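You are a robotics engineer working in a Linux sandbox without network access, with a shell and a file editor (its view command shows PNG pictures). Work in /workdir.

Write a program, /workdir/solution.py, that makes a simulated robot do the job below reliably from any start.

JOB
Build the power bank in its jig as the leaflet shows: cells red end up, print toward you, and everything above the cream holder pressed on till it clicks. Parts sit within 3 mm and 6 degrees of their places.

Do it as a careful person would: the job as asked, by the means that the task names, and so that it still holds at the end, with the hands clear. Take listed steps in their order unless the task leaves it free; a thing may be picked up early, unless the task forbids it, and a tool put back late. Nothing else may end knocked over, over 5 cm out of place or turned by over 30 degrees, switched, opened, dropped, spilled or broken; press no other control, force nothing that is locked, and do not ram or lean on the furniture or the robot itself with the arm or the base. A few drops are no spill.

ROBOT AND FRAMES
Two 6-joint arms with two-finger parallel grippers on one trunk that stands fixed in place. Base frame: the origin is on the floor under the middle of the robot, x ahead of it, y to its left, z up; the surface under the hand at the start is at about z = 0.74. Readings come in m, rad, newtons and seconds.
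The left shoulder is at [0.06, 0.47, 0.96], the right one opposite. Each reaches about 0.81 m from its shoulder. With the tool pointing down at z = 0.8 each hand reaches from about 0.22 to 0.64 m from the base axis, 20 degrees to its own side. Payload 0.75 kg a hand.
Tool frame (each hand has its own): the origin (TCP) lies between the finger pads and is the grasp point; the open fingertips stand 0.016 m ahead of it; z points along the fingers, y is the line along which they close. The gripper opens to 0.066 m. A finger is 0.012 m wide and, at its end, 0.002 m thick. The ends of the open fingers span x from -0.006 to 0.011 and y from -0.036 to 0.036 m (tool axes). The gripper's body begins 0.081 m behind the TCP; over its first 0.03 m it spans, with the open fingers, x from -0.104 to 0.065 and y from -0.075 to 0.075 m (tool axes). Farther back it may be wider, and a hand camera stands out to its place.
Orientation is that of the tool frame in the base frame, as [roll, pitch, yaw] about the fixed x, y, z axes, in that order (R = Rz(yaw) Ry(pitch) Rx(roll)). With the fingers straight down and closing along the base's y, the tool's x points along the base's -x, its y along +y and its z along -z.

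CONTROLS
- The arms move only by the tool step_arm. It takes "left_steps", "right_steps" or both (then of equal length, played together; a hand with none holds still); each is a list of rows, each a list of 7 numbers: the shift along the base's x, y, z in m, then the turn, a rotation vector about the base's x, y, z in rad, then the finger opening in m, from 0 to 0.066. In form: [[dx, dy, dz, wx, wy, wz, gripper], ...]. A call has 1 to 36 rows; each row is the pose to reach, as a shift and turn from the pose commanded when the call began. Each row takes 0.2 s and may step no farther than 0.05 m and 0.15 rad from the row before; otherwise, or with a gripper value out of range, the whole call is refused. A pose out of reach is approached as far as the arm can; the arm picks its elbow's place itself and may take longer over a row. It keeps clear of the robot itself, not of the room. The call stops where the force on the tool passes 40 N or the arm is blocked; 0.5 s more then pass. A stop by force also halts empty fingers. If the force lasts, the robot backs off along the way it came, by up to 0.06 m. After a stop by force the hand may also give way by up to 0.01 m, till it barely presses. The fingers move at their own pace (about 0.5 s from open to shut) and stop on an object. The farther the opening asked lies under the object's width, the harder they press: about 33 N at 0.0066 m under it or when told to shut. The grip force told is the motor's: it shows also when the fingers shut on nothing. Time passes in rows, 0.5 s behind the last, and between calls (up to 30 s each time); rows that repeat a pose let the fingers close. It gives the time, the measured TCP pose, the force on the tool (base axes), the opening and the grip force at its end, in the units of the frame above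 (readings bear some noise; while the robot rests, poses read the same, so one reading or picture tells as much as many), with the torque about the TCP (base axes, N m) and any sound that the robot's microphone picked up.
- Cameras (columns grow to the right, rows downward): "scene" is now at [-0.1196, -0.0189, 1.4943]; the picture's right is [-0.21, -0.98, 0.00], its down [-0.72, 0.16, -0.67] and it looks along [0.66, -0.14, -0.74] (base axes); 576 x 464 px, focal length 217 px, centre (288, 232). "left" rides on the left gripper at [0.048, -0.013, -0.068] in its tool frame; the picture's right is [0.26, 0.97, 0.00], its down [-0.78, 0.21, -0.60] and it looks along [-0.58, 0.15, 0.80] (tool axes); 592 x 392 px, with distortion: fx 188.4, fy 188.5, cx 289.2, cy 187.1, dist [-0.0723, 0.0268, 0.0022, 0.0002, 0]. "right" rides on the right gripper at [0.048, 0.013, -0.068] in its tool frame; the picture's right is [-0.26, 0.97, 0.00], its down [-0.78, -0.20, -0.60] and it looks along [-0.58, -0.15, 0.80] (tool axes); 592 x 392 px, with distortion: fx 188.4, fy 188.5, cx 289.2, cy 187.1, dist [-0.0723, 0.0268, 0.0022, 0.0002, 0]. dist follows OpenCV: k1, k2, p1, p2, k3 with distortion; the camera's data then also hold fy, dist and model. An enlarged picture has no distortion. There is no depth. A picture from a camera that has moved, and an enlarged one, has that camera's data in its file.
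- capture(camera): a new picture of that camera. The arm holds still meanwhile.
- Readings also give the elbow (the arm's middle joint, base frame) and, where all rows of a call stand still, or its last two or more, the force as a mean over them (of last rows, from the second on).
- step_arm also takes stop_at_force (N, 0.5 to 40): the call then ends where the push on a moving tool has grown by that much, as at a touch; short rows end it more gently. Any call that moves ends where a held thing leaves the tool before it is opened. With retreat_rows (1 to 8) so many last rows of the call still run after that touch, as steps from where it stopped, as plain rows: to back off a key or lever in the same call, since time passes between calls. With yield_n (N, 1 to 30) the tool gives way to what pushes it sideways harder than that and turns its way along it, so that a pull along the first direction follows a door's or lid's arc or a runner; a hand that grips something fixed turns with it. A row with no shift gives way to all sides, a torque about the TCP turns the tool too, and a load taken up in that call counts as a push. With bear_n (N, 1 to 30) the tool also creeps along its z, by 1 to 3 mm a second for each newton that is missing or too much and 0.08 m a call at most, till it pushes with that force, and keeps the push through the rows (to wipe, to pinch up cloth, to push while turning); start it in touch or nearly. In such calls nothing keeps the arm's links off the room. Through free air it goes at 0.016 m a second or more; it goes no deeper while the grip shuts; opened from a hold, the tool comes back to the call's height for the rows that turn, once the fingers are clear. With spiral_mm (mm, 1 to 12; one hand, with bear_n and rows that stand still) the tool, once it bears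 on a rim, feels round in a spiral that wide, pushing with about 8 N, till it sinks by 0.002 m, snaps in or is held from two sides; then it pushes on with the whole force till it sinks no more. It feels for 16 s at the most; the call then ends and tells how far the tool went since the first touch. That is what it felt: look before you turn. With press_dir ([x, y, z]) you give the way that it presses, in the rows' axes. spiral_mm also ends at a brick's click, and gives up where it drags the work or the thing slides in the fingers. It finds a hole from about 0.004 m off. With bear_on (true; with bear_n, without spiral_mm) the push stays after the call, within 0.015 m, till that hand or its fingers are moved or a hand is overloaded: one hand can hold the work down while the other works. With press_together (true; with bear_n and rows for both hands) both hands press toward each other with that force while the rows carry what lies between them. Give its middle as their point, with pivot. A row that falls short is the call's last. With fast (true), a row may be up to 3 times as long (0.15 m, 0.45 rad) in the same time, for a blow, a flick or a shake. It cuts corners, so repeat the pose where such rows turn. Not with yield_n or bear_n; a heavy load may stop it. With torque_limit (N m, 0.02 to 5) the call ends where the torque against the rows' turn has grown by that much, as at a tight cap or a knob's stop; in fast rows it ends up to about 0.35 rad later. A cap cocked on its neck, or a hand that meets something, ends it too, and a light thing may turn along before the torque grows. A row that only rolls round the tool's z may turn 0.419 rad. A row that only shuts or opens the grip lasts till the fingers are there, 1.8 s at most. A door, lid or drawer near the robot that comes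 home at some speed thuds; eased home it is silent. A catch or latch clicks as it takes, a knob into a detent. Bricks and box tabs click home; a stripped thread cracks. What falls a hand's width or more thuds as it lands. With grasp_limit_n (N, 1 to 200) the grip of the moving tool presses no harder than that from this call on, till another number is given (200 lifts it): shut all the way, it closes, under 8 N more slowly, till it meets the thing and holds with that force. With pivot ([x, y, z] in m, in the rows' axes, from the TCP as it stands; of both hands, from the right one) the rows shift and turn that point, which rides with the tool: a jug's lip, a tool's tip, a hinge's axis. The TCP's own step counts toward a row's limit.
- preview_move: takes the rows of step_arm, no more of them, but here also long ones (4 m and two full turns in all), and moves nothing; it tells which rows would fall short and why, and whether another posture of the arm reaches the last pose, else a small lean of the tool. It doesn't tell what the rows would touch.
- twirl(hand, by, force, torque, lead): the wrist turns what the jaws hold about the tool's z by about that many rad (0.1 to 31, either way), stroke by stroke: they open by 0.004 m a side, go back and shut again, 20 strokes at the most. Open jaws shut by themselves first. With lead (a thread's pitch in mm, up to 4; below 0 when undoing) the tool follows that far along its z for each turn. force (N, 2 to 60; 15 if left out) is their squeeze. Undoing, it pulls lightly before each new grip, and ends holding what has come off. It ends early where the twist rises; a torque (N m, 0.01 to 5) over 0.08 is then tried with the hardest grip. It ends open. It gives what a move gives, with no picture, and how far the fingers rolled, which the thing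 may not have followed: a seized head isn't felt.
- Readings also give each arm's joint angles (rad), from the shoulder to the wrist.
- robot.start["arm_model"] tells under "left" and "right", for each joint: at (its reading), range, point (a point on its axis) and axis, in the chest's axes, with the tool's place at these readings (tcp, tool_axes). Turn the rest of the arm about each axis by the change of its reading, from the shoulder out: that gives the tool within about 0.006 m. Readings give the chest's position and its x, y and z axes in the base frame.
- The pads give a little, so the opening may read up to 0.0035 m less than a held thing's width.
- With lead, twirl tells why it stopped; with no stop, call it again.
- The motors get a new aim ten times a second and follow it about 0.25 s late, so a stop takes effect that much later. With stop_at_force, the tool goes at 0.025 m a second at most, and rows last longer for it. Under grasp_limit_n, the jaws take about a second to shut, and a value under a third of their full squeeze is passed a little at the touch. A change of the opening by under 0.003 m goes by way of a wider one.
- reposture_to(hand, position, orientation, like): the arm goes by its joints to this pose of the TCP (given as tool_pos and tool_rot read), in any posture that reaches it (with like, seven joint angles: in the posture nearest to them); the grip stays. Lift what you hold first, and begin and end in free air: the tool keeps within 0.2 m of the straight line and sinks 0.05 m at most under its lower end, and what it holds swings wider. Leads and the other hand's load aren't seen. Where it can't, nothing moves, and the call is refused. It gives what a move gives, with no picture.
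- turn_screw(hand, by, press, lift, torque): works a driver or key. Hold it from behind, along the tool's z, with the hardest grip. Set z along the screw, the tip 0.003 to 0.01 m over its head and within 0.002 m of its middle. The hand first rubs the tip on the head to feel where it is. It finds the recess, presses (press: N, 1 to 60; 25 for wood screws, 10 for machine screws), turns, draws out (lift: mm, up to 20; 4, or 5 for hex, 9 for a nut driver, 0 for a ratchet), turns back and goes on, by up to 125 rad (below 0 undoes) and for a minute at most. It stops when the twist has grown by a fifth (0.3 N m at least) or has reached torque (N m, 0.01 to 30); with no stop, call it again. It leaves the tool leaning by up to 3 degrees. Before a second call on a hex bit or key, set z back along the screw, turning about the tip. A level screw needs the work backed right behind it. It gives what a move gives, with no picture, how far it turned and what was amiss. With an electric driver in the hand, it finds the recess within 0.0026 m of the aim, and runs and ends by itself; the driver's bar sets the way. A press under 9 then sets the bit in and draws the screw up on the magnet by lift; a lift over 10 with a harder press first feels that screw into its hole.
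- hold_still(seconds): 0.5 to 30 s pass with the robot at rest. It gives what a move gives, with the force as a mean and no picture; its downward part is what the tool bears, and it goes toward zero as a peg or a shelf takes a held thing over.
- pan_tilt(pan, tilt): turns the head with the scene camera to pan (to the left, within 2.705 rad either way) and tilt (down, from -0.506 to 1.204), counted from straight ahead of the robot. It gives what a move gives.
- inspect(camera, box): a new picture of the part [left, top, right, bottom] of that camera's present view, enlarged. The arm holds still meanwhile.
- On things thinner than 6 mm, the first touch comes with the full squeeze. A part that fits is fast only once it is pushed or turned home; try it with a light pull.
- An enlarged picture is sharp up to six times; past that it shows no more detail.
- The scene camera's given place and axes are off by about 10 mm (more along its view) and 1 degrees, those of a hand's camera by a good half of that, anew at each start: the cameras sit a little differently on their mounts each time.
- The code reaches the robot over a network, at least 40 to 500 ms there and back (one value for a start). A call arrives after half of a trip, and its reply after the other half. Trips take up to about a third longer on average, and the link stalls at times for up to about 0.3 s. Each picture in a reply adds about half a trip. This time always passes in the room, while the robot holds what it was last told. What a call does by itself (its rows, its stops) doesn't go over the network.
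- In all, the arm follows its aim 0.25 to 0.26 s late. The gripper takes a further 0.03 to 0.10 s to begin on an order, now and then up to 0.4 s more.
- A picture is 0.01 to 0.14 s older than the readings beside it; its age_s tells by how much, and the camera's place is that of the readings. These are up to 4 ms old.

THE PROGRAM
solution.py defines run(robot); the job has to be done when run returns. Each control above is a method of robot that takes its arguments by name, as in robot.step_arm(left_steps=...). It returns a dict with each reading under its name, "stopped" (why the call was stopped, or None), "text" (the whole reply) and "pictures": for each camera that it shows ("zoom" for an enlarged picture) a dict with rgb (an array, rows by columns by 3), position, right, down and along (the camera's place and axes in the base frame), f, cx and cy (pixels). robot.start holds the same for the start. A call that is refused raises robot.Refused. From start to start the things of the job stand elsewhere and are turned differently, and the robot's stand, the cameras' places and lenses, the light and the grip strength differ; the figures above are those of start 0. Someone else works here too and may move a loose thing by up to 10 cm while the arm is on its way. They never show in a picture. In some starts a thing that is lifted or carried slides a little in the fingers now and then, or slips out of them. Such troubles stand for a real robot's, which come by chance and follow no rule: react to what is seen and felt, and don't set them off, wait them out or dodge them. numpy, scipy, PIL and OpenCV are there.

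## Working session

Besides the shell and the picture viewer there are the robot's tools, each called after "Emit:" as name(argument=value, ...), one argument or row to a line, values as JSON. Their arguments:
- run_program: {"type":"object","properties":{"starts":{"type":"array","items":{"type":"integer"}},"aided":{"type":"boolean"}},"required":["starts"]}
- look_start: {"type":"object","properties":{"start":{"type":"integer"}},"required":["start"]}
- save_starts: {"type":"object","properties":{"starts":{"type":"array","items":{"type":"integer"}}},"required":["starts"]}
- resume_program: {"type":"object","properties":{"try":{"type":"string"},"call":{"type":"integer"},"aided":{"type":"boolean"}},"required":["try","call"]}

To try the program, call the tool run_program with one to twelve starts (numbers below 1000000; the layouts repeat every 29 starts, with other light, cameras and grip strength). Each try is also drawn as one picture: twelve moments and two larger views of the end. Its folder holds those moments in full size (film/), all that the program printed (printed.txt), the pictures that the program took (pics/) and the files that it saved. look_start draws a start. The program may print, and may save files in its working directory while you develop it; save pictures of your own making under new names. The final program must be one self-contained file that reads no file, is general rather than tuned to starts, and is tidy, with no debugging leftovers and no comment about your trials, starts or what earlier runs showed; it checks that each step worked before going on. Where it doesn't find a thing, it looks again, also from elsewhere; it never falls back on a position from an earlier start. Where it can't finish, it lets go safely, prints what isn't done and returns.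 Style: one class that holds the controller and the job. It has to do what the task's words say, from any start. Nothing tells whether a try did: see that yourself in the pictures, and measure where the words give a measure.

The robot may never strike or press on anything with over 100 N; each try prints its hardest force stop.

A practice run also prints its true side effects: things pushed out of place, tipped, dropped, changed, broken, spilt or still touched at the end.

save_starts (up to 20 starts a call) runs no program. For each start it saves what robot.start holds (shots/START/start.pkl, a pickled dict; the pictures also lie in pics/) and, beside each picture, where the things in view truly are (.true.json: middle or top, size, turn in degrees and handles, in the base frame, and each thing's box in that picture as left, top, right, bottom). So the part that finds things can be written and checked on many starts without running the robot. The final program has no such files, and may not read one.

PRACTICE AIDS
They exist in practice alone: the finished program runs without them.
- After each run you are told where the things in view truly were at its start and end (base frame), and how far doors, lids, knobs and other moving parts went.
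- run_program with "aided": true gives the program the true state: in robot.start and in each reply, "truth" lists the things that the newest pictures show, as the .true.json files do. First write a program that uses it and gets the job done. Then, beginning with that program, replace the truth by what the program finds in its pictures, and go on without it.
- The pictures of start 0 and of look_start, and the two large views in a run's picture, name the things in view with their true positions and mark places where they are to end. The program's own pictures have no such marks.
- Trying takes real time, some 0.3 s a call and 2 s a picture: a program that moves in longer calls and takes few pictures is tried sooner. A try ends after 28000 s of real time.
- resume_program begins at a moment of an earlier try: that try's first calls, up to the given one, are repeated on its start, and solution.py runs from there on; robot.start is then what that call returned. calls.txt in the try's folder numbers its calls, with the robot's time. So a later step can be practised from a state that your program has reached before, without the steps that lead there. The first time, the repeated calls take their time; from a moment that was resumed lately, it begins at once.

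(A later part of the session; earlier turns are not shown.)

View /workdir/pics/a.png

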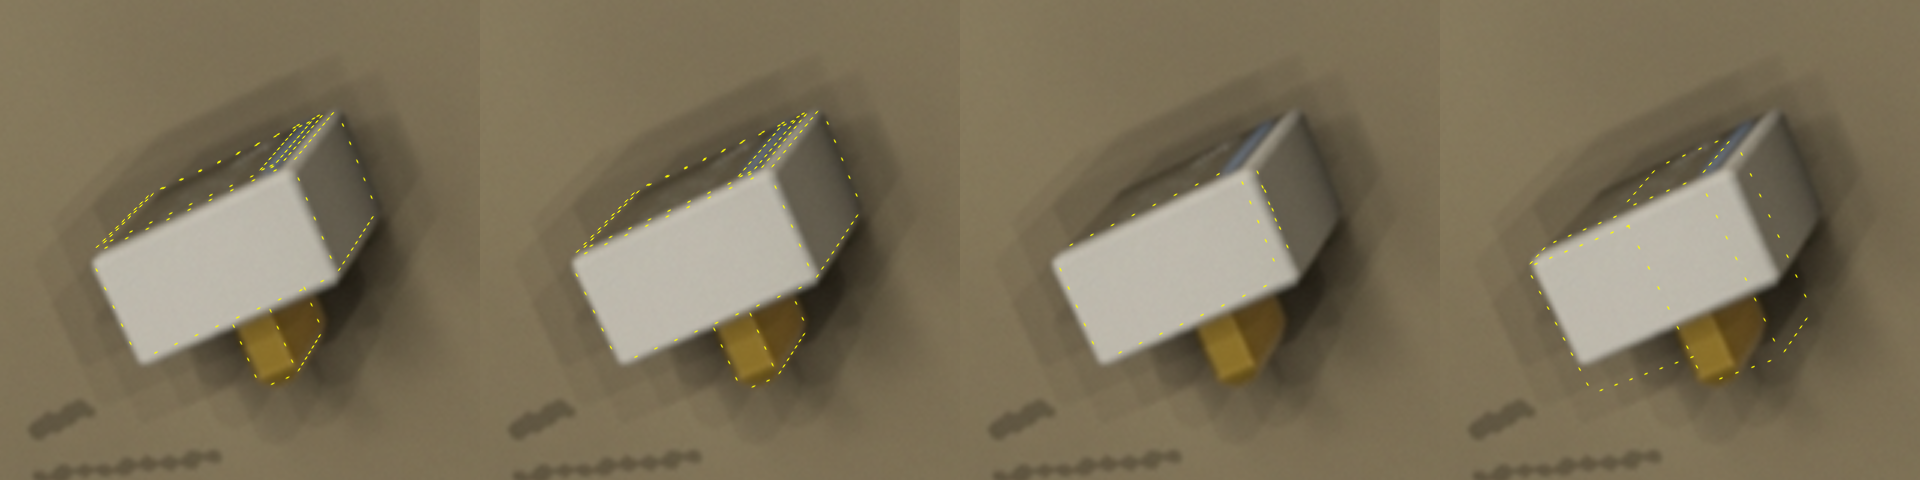

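```bash
cd /workdir; ls; ls runs; du -sh runs; wc -l src/*; df -h /workdir /tmp
```

```text
dev
mos.py
pics
runs
shots
solution.py
src
start0
t1.py
047_start406
047_start407
047_start408
047_start409
047_start413
047_start415
047_start416
047_start417
047_start418
047_start419
047_start424
047_start433
4.2G	runs
    83 src/a_pose.py
   203 src/b_shapes.py
    11 src/build.py
   206 src/c_vision.py
   189 src/c_zcolour.py
   128 src/d_arm.py
   181 src/e_parts.py
   445 src/f_job.py
   262 src/g_plan.py
   394 src/h_handle.py
   201 src/i_survey.py
   169 src/j_job.py
     2 src/k_run.py
  2474 total
Filesystem      Size  Used Avail Use% Mounted on
/dev/vda        252G  8.7G   73G  11% /
/dev/vda        252G  8.7G   73G  11% /
```

```bash
cd /workdir/src; cat f_job.py i_survey.py
```

```text
# ---------------------------------------------------------------- the controller

LEARNING = np.array([0.5, 0.6, 0.35, 0.15, 0.15, 0.15])
PARKED = np.array([-0.15, -0.45, 1.75, 0, 1.6, 0])
# The robot's frame in that of a station right before it, from where the search for the station sets out.
FACING = pose(turn(Z * np.pi / 2), (-0.065, -0.6225, -0.748))
# Where a hand's camera looks to measure its arm, for the right arm.
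LANDMARKS = ((150, -150), (0, 0), (50, -100), (-50, -150), (0, 0), (150, -100), (-70, -100), (0, -50))


class Snag(Exception):
    """A step did not work out."""


class PowerBankBuilder:
    def __init__(self, robot):
        self.robot = robot
        self.setbacks = (Snag, robot.Refused, ValueError)
        self.random = np.random.default_rng(0)
        self.arms = [self.new_arm("right", 1), self.new_arm("left", -1)]
        self.lenses = dict(robot.start["pictures"])
        self.room, self.head = FACING, EYE
        self.midline, self.nearer = 0.0, self.arms[0]
        self.things, self.built, self.fumbles = [], [], []
        self.last_seen, self.mat_colours = {}, {}
        self.most_found, self.berth = np.inf, 1.0
        self.due = self.fast = self.popped = self.mishaps = 0
        self.note(robot.start)
        for arm in self.arms:
            arm.aim = arm.joints

    # ------------------------------------------------------------ talking to the robot

    @staticmethod
    def new_arm(name, side):
        mirror = np.diag([1, side, 1, 1]) @ MOUNT @ np.diag([side, 1, 1, 1])
        return Record(name=name, signs=np.array([side, 1, 1, side, 1, side]), shoulder=np.array([0.06, -0.47 * side, 0.96]),
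                      mount=mirror, eye=mirror, base=EYE, home=EYE, bias=np.zeros(6), sightings=[], trim=np.zeros((2, 6)), ways=np.zeros(6),
                      width=WIDEST, held=None, declined=np.zeros((0, 6)), quirks=0.01 * np.eye(9, 10))

    @property
    def owed(self):
        """How many of the clicks that are due have not been heard, or have been undone."""
        return max(self.due - self.fast, 0)

    def note(self, reply):
        """Takes in a reply's readings; counts the parts that are fast, and how often one came loose while a click was owed."""
        heard = reply.get("heard") or ""
        self.fast += heard.count("snap") - heard.count("pop")
        self.popped = self.popped + heard.count("pop") if self.owed else 0
        for arm in self.arms:
            if arm.name + "_tool_pos" in reply:
                rot = Rotation.from_euler("xyz", reply[arm.name + "_tool_rot"]).as_matrix()
                arm.counted = np.array(reply[arm.name + "_joint angles"])[READ] * arm.signs
                arm.opening = reply[arm.name + "_gripper_width"]
                self.note_tool(arm, pose(rot, reply[arm.name + "_tool_pos"] - arm.shoulder), 0.002)
        return reply

    def note_tool(self, arm, tool, noise):
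        """Takes in where a tool is told to be in its shoulder's frame, with so much noise in its turn."""
        arm.joints = joints_for(tool, arm.counted, 0.08 * MM, noise)
        if arm.held:
            arm.held.pose = self.tool(arm) @ inverse(arm.grasp)

    def note_camera(self, arm, camera):
        """Follows an arm's creep by its camera's told pose, less what has always set that apart from the readings."""
        read, told = chain(arm.joints)[0], shifted(camera @ inverse(arm.mount), -arm.shoulder)
        rows = np.c_[np.eye(6), np.eye(6, 3) @ read[:3, :3]]
        arm.quirks += rows.T @ np.c_[rows, offset(read, told)]
        self.note_tool(arm, nudged(told, -rows @ np.linalg.solve(arm.quirks[:, :9], arm.quirks[:, 9])), 0.001)

    def call(self, control, mover=None, aim=None, **arguments):
        """Runs one of the robot's controls, keeping track of the moving arm's aim and of what the hands hold."""
        reply = self.note(getattr(self.robot, control)(**arguments))
        stop = reply.get("stopped") or ""
        halted, short = "commanded pose is now" in stop, any("out of reach" in key for key in reply)
        if mover:
            mover.aim = mover.joints if halted else mover.joints + self.lead(mover, mover.joints, mover.ways) if short else aim
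        if short:
            mover.declined = np.vstack([mover.declined, aim])
        for arm in self.arms:
            if arm.held and (arm.opening < 0.6 * arm.grip_width - MM or arm.name + " hand): the held thing left" in stop):
                thing, arm.held = arm.held, None
                if not self.on_stack(thing):
                    self.forget(thing)
                raise Snag("the %s slipped out of the fingers" % thing.part.name)
        if short or halted and "the held thing left" not in stop:
            raise Snag("the %s arm %s" % (mover.name, "was stopped" if halted else "fell short"))
        return reply

    def other(self, arm):
        return self.arms[arm is self.arms[0]]

    def tool(self, arm, joints=None):
        """The tool's true pose in the station's frame."""
        return arm.base @ chain((arm.joints if joints is None else joints) + arm.bias)[0]

    def postures(self, arm, tools):
        return joint_solutions(inverse(arm.base) @ tools) - arm.bias

    @staticmethod
    def freedom(arm, joints):
        """The leeway of postures; there is none near one that the arm fell short of."""
        return np.where((np.abs(joints[..., None, :] - arm.declined).max(-1) < 0.25).any(-1), 0, leeway(joints))

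    def posture_near(self, arm, tools, joints):
        """Of the two postures for each tool pose, the one nearer to these joints."""
        both = self.postures(arm, tools)
        first = np.abs(both[..., 0, :] - joints).sum(-1) < np.abs(both[..., 1, :] - joints).sum(-1)
        return np.where(first[..., None], both[..., 0, :], both[..., 1, :])

    # ------------------------------------------------------------ moving

    def lead(self, arm, joints, ways):
        """How far the joints' aims must lead them so that they move these ways (-1 to 1)."""
        torques = weight_torques(joints)
        trim = np.where(ways > 0, arm.trim[1], arm.trim[0])
        return ways * (DRAG + LOADED_DRAG * np.abs(torques)) - SAG * torques + np.abs(ways) * trim

    def play(self, arm, aims, width=None):
        """Plays joint aims as rows of step_arm; the fingers take up a new opening in the last row."""
        stops = np.vstack([arm.aim, aims])
        tools = chain(stops)[0]
        strides = np.linalg.norm(offset(tools[:-1], tools[1:]).reshape(-1, 2, 3), axis=2) / [0.04, 0.12]
        aims = np.vstack([np.linspace(a, b, int(stride.max()) + 2)[1:] for a, b, stride in zip(stops, stops[1:], strides)])
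        while len(aims) > 36:
            self.play(arm, aims[:30])
            aims = aims[30:]
        rows = np.c_[offset(chain(arm.aim)[0], chain(aims)[0]), np.full(len(aims), arm.width)]
        arm.width = rows[-1, 6] = arm.width if width is None else float(np.clip(width, 0, WIDEST))
        self.call("step_arm", arm, aims[-1], **{arm.name + "_steps": rows.tolist()})

    def grip(self, arm, width):
        self.play(arm, [arm.aim], width)

    def relax(self, arm):
        """Takes the strain off the joints, so that the arm neither creeps nor bears on anything."""
        arm.ways = np.zeros(6)
        self.play(arm, [arm.joints + self.lead(arm, arm.joints, arm.ways)])

    def swing(self, arm, joints, splits=2):
        """Goes to a posture through free air, in shorter swings if the robot refuses a long one."""
        ways = np.sign(joints - arm.joints)
        aim = np.clip(joints + self.lead(arm, joints, 0.7 * ways), LOWEST + 0.005, HIGHEST - 0.005)
        tool = chain(aim)[0]
        try:
            self.call("reposture_to", arm, aim, hand=arm.name, position=(tool[:3, 3] + arm.shoulder).tolist(),
                      orientation=Rotation.from_matrix(tool[:3, :3]).as_euler("xyz").tolist(), like=np.insert(aim * arm.signs, 2, 0).tolist())
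            arm.ways = ways
            arm.trim *= 0.5
        except self.robot.Refused:
            if splits:
                for stop in ((arm.joints + joints) / 2, joints):
                    self.swing(arm, stop, splits - 1)
            else:
                rows = int(np.abs(joints - arm.joints).sum() / 0.06) + 2
                self.follow(arm, np.linspace(arm.joints, joints, min(rows, 35))[1:], learn=False)

    def follow(self, arm, path, learn=True):
        """Leads the joints along a path, taking up each joint's slack where it turns back."""
        start = last = arm.joints
        lag, aims, driven = arm.aim - arm.joints, [], np.zeros(6, bool)
        for joints in path:
            moving = np.abs(joints - last) > 0.0005
            arm.ways = np.where(moving, np.sign(joints - last), arm.ways)
            driven |= moving
            lag = np.where(driven, self.lead(arm, joints, arm.ways), lag)
            if not aims:
                aims.append(start + lag)
            aims.append(joints + lag)
            last = np.where(moving, joints, last)
        self.play(arm, aims)
        if learn:
            missing = LEARNING * np.clip(arm.aim - arm.joints - self.lead(arm, arm.joints, arm.ways), -0.008, 0.008)
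            telling = np.maximum(np.abs(arm.joints - start), np.abs(last - start)) > 0.003
            arm.trim[(arm.ways > 0).astype(int), np.arange(6)] += np.where(driven & telling, missing, 0)

    def straight(self, arm, start, goal, pace):
        """The joint path from a posture straight to a tool pose, in steps of pace metres at most."""
        begin = self.tool(arm, start)
        step = offset(begin, goal)
        rows = int(np.clip(np.ceil(max(np.linalg.norm(step[:3]), 0.2 * np.linalg.norm(step[3:])) / pace), 1, 34))
        return self.posture_near(arm, nudged(begin, np.outer(np.arange(1, rows + 1) / rows, step)), start)

    def glide(self, arm, goal, pace=8 * MM, learn=True):
        path = self.straight(arm, arm.joints, goal, pace)
        if leeway(path).min() < 0:
            raise Snag("the way leads out of reach")
        self.follow(arm, path, learn)

    def dip(self, arm, depth):
        """Lowers or raises the tool by the shoulder alone, so that it does not stray."""
        turns = np.linspace(0, -depth / jacobian(arm.joints)[2, 1], count(abs(depth), 2.5 * MM) + 1)[1:]
        self.follow(arm, arm.joints + np.outer(turns, np.eye(6)[1]), learn=False)

    def withdraw(self, arm, goal, pace=8 * MM, learn=True):
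        """Glides up to a pose; where that would stretch the arm too far, the shoulder alone lifts the tool as high."""
        if leeway(self.straight(arm, arm.joints, goal, pace)).min() > 0.05:
            self.glide(arm, goal, pace, learn=learn)
        else:
            self.dip(arm, min(self.tool(arm)[2, 3] - goal[2, 3], -5 * MM))

    def alight(self, arm, tool, point, hover, tolerance, lever=0.0):
        """Lands a point of the tool where a pose has it; from the height of hover on it sinks by the shoulder alone."""
        way_down = arm.base[:3, :3] @ jacobian(arm.joints, point)[:3, 1]
        ready = shifted(tool, way_down / way_down[2] * hover)
        self.glide(arm, ready, 4 * MM)
        self.settle(arm, ready, [tolerance, tolerance, 2.5 * MM], point, 8, lever)
        before = carry(self.tool(arm), point) - carry(tool, point)  #D
        for _ in range(3):
            height = (carry(self.tool(arm), point) - carry(tool, point))[2]
            if height > 1.2 * MM:
                self.dip(arm, height + 1.5 * MM)
        print("   alight", self.robot.n, (before * 1e3).round(1), ((carry(self.tool(arm), point) - carry(tool, point)) * 1e3).round(1))  #D

    def bear_down(self, arm, point, most, enough, stages=6):
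        """Bears down with a point of the tool, in stages up to a force, till that is enough or something comes loose."""
        touching, give, popped = arm.aim, -jacobian(arm.joints, point)[2] / STIFFNESS, self.popped
        start = carry(self.tool(arm), point)  #D
        for shares in np.linspace(0, 1, 2 * stages + 1)[1:].reshape(stages, 2):
            if self.popped <= popped and not enough(shares[-1]):
                self.play(arm, touching + np.outer(most * shares, give))
                print("    F %.1f" % (most * shares[-1]), ((carry(self.tool(arm), point) - start) * 1e3).round(1), self.robot.last[arm.name + "_force"])  #D
        self.relax(arm)

    def settle(self, arm, goal, tolerance, point=PAD, tries=4, lever=0.0):
        """Corrects the arm until a point of the tool is where the goal has it, within a tolerance along x, y and z.

        With a lever, all that lies so far from the point has to be about as near."""
        scale = np.r_[np.broadcast_to(tolerance, 3), [1.2 * MM / max(lever, 0.048)] * 3]
        for attempt in range(tries + 1):
            tool = self.tool(arm)
            miss = np.r_[carry(goal, point) - carry(tool, point), offset(tool, goal)[3:]] / scale
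            if np.linalg.norm(miss) < 1 or attempt == tries:
                return np.linalg.norm(miss)
            rows = np.kron(np.eye(2), arm.base[:3, :3]) @ jacobian(arm.joints + arm.bias, point) / scale[:, None]
            self.follow(arm, [arm.joints + np.linalg.solve(rows.T @ rows + np.eye(6) / 0.025 ** 2, rows.T @ miss)])

    def arm_solids(self, arm):
        """The hand, the forearm and what the hand holds, as (shape, pose) pairs."""
        _, axes, points = chain(arm.joints + arm.bias)
        forearm = arm.base @ pose(np.column_stack([np.cross(axes[2], axes[3]), axes[2], axes[3]]), points[2])
        return self.hand_solids(arm) + [(FOREARM_SHAPE, forearm)] + ([(arm.held.part.shape, arm.held.pose)] if arm.held else [])

    def put(self, thing, m):
        """Takes a thing to be at this pose, also within the hand that holds it."""
        thing.pose = m
        for arm in self.arms:
            if arm.held is thing:
                arm.grasp = inverse(m) @ self.tool(arm)

    def lying(self, but=None):
        """The things that no hand holds, as (shape, pose) pairs."""
        return [(thing.part.shape, thing.pose) for thing in self.things if thing is not but and all(thing is not arm.held for arm in self.arms)]

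    def obstacles(self, but=None, arm=None, wary=False):
        """All that is in a hand's way; with an arm, the other arm too, and if wary, all room that unknown things may take up."""
        more = (self.arm_solids(self.other(arm)) if arm else []) + [(HEADROOM, EYE)] * wary
        return placed((ROOM, EYE), (BODY, self.room), (STATION, EYE), (BASE, EYE), *self.lying(but), *more, berth=self.berth)

    def arm_gaps(self, arm, joints, solids):
        """How far the arm and its load stay from the solids in these postures."""
        tools, _, points = chain(joints + arm.bias)
        tools, points = arm.base @ tools, carry(arm.base, points)
        forearm = points[:, 2:3] + np.linspace(0, 1, 8)[:, None] * (points[:, 3:4] - points[:, 2:3])
        gaps = np.minimum(hand_gaps(tools, arm.opening, solids), distances(forearm, solids, 0.07).min(1) - 0.045)
        if arm.held:
< truncated lines 268-407 >
... arm.base, arm.eye = p[:6], nudged(base, p[6:12]), nudged(EYE, p[12:]) @ eye
            misses = weights @ offset(EYE, self.tool(arm, joints) @ arm.eye @ stations)[..., None]
            return np.r_[misses.ravel(), p[:12] / usual, arm.fingers[1] @ p[12:]]

        misfit(least_squares(misfit, np.zeros(18), loss="soft_l1", f_scale=2, x_scale=0.01, max_nfev=30).x)

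    def calibrate(self, arm):
        """Measures an arm by looking at the station from postures that are all unlike."""
        self.find_fingers(arm)
        for x, y in 2 * LANDMARKS:
            if len(arm.sightings) < len(LANDMARKS):
                joints = self.vantages(arm, np.array([x if arm.signs[0] > 0 else -x - 180, y, 0]) * MM, 0.3)
                tools = self.tool(arm, joints)
                joints = joints[(carry(tools, SKIN[::4, :3])[..., 2].min(1) > 0.14) & (hand_gaps(tools, WIDEST, placed((ROOM, EYE))) > 0.015)]
                novelty = np.min([np.linalg.norm(np.sin((joints - before[0]) / 2), axis=1) for before in arm.sightings or [(PARKED,)]], axis=0)
                with suppress(Snag):
                    self.travel(arm, joints[np.argmax(novelty - 0.08 * np.abs(joints - arm.joints).sum(1))], wary=True)
                    self.sight_station(arm)
        print(arm.name, len(arm.sightings), "sightings", self.robot.n)  #D
        if len(arm.sightings) < len(LANDMARKS) / 2:
            raise Snag("the %s hand's camera does not find the station" % arm.name)
        self.travel(arm, PARKED, wary=True)
        arm.home = arm.base

    def prepare(self):
        """Finds the station, with the head turned if need be, and measures both arms against it."""
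        self.stand()
        for arm in self.arms:
            self.swing(arm, PARKED)
        glances = [-0.1, 0.25, -0.45]
        while not self.find_station():
            if not glances:
                raise Snag("the jig is not to be seen")
            self.call("pan_tilt", pan=glances.pop(0), tilt=0.85)
            self.lenses["scene"] = self.call("capture", camera="scene")["pictures"]["scene"]
        for arm in self.arms:
            self.calibrate(arm)
        self.midline = np.mean([arm.home[0, 3] for arm in self.arms])
        self.nearer = self.arms[int(self.midline > 0)]
    # ------------------------------------------------------------ finding the parts

    def balance(self, pic):
        """Learns a camera's colour cast from the mat in a picture."""
        points = np.insert(np.mgrid[-0.39:0.39:0.01, -0.2:0.1:0.01].reshape(2, -1).T, 2, 0, axis=1)
        pixels = project(pic, points)[0]
        seen = in_view(pic, pixels)
        seen[seen] = ~hidden(points[seen], pic.pose[:3, 3], np.vstack([pic.blockers, placed((FIXTURES, EYE)).planes]))
        if seen.any():
            self.mat_colours[pic.name] = np.vstack([self.mat_colours.get(pic.name, np.zeros((0, 3))), lookup(pic.smooth, pixels[seen])])

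    def explain(self, pic, but=None):
        """Tells a picture what is known to be in it, but for one thing."""
        known = self.lying(but) + [(BASE, EYE)]
        pic.gain = np.float32(MAT_COLOUR / np.median(self.mat_colours.get(pic.name, [MAT_COLOUR]), axis=0))
        pic.blockers = placed(*pic.hands, *known, (FIXTURES, EYE), (PLATFORM, self.room)).planes
        pic.stack, pic.cover = placed((self.stack(), EYE)), about(spread(1.5 * MM, 0.003), EYE, -0.1 * Y)
        pic.expected[:] = 0
        expect(pic, MAT, EYE)
        pic.expected |= np.uint16(2) * (cv2.erode(pic.expected, np.ones((13, 13))) == 0)
        for body, m in known + [(FIXTURES, EYE)]:
            expect(pic, body, m)
        for body, m in pic.hands + [(WALLS, EYE), (PLATFORM, self.room)]:
            expect(pic, body, m, True)
        return pic

    def overview(self):
        """Pictures of the whole table from the scene camera."""
        for arm in self.arms:
            self.park(arm)
        return [self.look(None, box_corners((self.midline + x, -0.13, 0.01), (0.2, 0.27, 0.02))) for x in (-0.34, 0, 0.34)]

    def peer(self, points, facing=Z, but=None, sights=None):
        """A near picture of some points, if may be from the side that they face, by a hand that stays high over the table."""
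        middle, options, sights = points.mean(0), [], points if sights is None else sights
        hiders, solids = placed(*self.lying(but), (BASE, EYE), (PLATFORM, self.room)).planes, self.obstacles()
        nearest = max(0.19, 1.1 * np.ptp(points, axis=0).max())
        for arm in self.arms:
            joints = np.vstack([self.vantages(arm, middle, nearest + more, (0, 65 * DEG), 700) for more in (0, 0.04, 0.09, 0.16)])
            tools = self.tool(arm, joints)
            eyes = (tools @ arm.eye)[:, :3, 3]
            costs = 12 * np.linalg.norm(eyes - middle, axis=1) - 5 * unit(eyes - middle) @ facing + 0.2 * np.abs(joints - arm.joints).sum(1)
            costs += self.random.uniform(0, 0.5 * self.mishaps, len(costs)) + 6 * np.mean([hidden(eyes, sight, hiders) for sight in sights[::len(sights) // 16 + 1]], 0)
            best = cheapest(np.where(carry(tools, SKIN[::4, :3])[..., 2].min(1) > 0.105, costs, np.inf), 60)
            best = best[self.arm_gaps(arm, joints[best], solids) > 0.015] if len(best) else best
            options += [(costs[i], arm, joints[i]) for i in best]
        if not options:
            raise Snag("no camera gets near enough")
        _, arm, joints = min(options, key=lambda option: option[0])
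        self.park(self.other(arm))
        self.travel(arm, joints, wary=True)
        if arm.width < 0.03 and not arm.held:
            self.grip(arm, 0.045)
        return self.look(arm, points)

    def loose(self, part=None):
        return [thing for thing in self.things if not thing.seated and part in (None, thing.part)]

    def missing(self):
        return [part for part in PARTS if sum(thing.part is part for thing in self.things) < len(part.seats)]

    def forget(self, thing):
        self.things = [each for each in self.things if each is not thing]
        self.last_seen[thing.part.name] = thing.pose[:3, 3]

    def recognise(self, pics, more=()):
        """Looks in some pictures for the missing parts, with more pictures to bear them out.

        It adds those that it is sure of to the things, and tells the doubtful ones, the likeliest first."""
        grids, doubts, views = [], [], [self.explain(pic) for pic in (*pics, *more)]
        for pic in pics:
            pixels = np.moveaxis(np.mgrid[1:pic.size[1] - 1:2, 1:pic.size[0] - 1:2][::-1], 0, -1).astype(float)
            spots = ray_to_level(pic, pixels, 0.01)
            near = ((spots[..., :2] > AREA[0]) & (spots[..., :2] < AREA[1])).all(-1)
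            grids.append(Record(pic=pic, pixels=pixels, spots=spots, near=near, like=likeness(pic.smooth[1:-1:2, 1:-1:2] * pic.gain)))
        for colour in ("slate", "cream", "teal", "red", "green", "black", "orange", "white"):
            kinds, tried = [part for part in PARTS if part.colour == colour], []
            size = min(part.size.max() for part in kinds)
            least = np.inf if len(kinds) > 1 else 1.25
            while len(tried) < 3 + 4 * (least == np.inf) and any(part.colour == colour for part in self.missing()):
                strength, first, pixel, spot = max((blob(grid, colour, size, tried) for grid in grids), key=lambda seed: seed[0])
                if strength < 0.07:
                    break
                seeing = [first] + [pic for pic in views if pic is not first and in_view(pic, project(pic, spot)[0], -20)][:2]
                found = max((identify(part, seeing, pixel) for part in kinds), key=lambda each: each.score)
                print("    ", first.name, colour, "%.2f" % strength, (spot * 1e3).round(), "%.2f" % found.score, found.part.name if found.score else "")  #D
                if found.score < least:
                    tried.append(spot)
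                    doubts.append(found)
                    continue
                self.things.append(found)
                for pic in views:
                    expect(pic, found.part.shape, found.pose)
                    pic.blockers = np.vstack([pic.blockers, placed((found.part.shape, found.pose)).planes])
        return sorted((doubt for doubt in doubts if doubt.score > 0.5), key=lambda doubt: -doubt.score)

    def scrutinise(self, guess, scene):
        """What a guess turns out to be from near by, and the picture that shows it."""
        part, middle = guess.part, carry(guess.pose, guess.part.middle)
        frame, facing = box_corners(middle, part.size.max() / 2 + np.array([0.02, 0.02, 0])), unit(Z - 0.5 * unit(middle * [1, 1, 0] + 0.6 * Y))
        pic = self.peer(frame, facing, guess, carry(guess.pose, part.skin.points))
        views = [self.explain(each, guess) for each in [pic] + scene if in_view(each, project(each, middle)[0], 10)][:2]
        options = [identify(kind, views, project(views[0], middle)[0]) for kind in PARTS if kind.colour == part.colour and views]
        options = [each for each in options if each.score > 0 and not self.doubles(each, guess)]
        return max([judge(part, guess.pose, views, spread(3 * MM, 0.06))] + options, key=lambda each: each.score), pic

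    def doubles(self, guess, but):
        """Whether a guess is just another known thing of its kind."""
        part = guess.part
        return any(np.linalg.norm(carry(thing.pose, part.middle) - carry(guess.pose, part.middle)) < 0.7 * part.size.min()
                   for thing in self.things if thing.part is part and thing is not but)

    def clear_up(self, doubts, scene):
        """Takes a near look at doubtful things while parts of their colour are missing."""
        for guess in doubts:
            if any(part.colour == guess.part.colour for part in self.missing()) and self.is_vacant(guess):
                found = self.scrutinise(guess, scene)[0]
                print("   doubt", guess.part.name, "%.2f" % guess.score, (guess.pose[:3, 3] * 1e3).round(), found.part.name, "%.2f" % found.score)  #D
                if found.score > (1.1 if found.part.colour == "white" else 0.85) and self.is_vacant(found):
                    self.things.append(found)

    def is_vacant(self, guess):
        """Whether no known thing lies where a guess has its middle."""
        return distances(carry(guess.pose, guess.part.middle), placed(*self.lying())) > 0.3 * min(guess.part.size.min(), 0.02)

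    def check_things(self, pics):
        """Forgets the loose things that the pictures no longer show where they were."""
        for thing in self.loose():
            middle = carry(thing.pose, thing.part.middle)
            views = [self.explain(pic, thing) for pic in pics if in_view(pic, project(pic, middle)[0], 10)][:1]
            check = judge(thing.part, thing.pose, views, spread(MM, 0.02))
            if check.seen > 0.4 and check.score < 0.6 and not self.on_stack(thing):
                print("   gone", thing.part.name, "%.2f" % check.score)  #D
                self.forget(thing)

    def search_for(self, part, scene):
        """Goes over the table with the hands' cameras till a part is found, first where it was lost or may be hidden."""
        spots = np.insert(np.mgrid[-0.52:0.53:0.02, -0.44:0.15:0.02].reshape(2, -1).T, 2, 0.005, axis=1)
        solids = placed(*self.lying(), (BASE, EYE), (FIXTURES, EYE))
        spots = spots[distances(spots, solids) > 2 * MM]
        wanted = 1.0 + 20 * hidden(spots, scene[0].pose[:3, 3], self.explain(scene[0]).blockers)
        wanted *= 1 + 3 * (np.linalg.norm(spots - self.last_seen.get(part.name, Z), axis=1) < 0.13)
        near = np.abs(spots[:, None] - spots).max(2) < 0.105
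        for _ in range(30):
            if self.loose(part) or not wanted.any():
                break
            best = ((near @ wanted) * (wanted > 0)).argmax()
            group = near[best] & (wanted >= wanted[near[best]].max())
            try:
                pic = self.peer(np.vstack([spots[group] + side * 0.02 for side in (-X - Y, X + Y)]), sights=spots[group])
                self.clear_up([guess for guess in self.recognise([pic], scene) if guess.part.colour == part.colour], scene)
                wanted[in_view(pic, project(pic, spots)[0], 10) & ~hidden(spots, pic.pose[:3, 3], pic.blockers) & near[best]] = 0
            except Snag:
                wanted[group] = 0
            wanted[best] = 0
            wanted[group] //= 4

    def survey(self, part):
        """Brings the knowledge of the loose things up to date, and searches hard for a part that is needed now.

        If it could not be found before, the things of its colour are looked at anew."""
        for thing in self.loose() if self.mishaps % 2 and not self.loose(part) else ():
            if thing.part.colour == part.colour:
                self.forget(thing)
        for looks_left in (2, 1, 0):
            scene = self.overview()
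            self.check_things(scene)
            if not looks_left or not self.missing() or len(self.things) >= self.most_found and self.loose(part):
                break
            self.clear_up(self.recognise(scene), scene)
        self.search_for(part, scene)
        self.most_found = len(self.things)
        return scene

    def examine(self, thing, scene):
        """Makes sure from near by how a thing lies."""
        part, middle = thing.part, carry(thing.pose, thing.part.middle)
        found, pic = self.scrutinise(thing, scene)
        print("   examined", part.name, "%.2f" % found.score, (offset(thing.pose, found.pose) * 1e3).round(1), "tilt %.0f" % (np.arccos(found.pose[2, 2]) / DEG))  #D
        if found.score < (0.55 if self.on_stack(thing) else 0.75) or found.part is not part:
            self.forget(thing)
            raise Snag("the %s is not where it was" % part.name)
        alike = [found.pose] if part.twin is None else [found.pose, found.pose @ part.twin]
        thing.pose, thing.votes = min(alike, key=lambda m: apart(part, m, thing.pose)), 0
        told = self.face(thing, pic)
        if part is SHELL:
            outward = unit(middle - self.arms[int(middle[0] < self.midline)].base[:3, 3])
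            for m in sorted((thing.pose, thing.pose @ HALF_TURN), key=lambda m: -m[:3, 1] @ outward):
                with suppress(Snag):
                    told = told or self.face(thing, self.explain(self.peer(carry(m, box_corners((0, -0.038, 0.05), (0.04, 0, 0.025))), -m[:3, 1], thing), thing))

    def face(self, thing, pic):
        """Lets a picture vote between a thing's pose and its twin of the same outline; tells whether it had a say."""
        part = thing.part
        vote = 0 if part.twin is None else np.sign(marked(part, thing.pose, pic) - marked(part, thing.pose @ part.twin, pic))
        if part.twin is not None: print("   vote", part.name, vote, thing.votes, pic.n)  #D
        thing.votes = min(thing.votes + vote, 2)
        if vote < 0 and thing.votes <= 0:
            self.put(thing, thing.pose @ part.twin)
            thing.votes = 1
        return vote != 0
```

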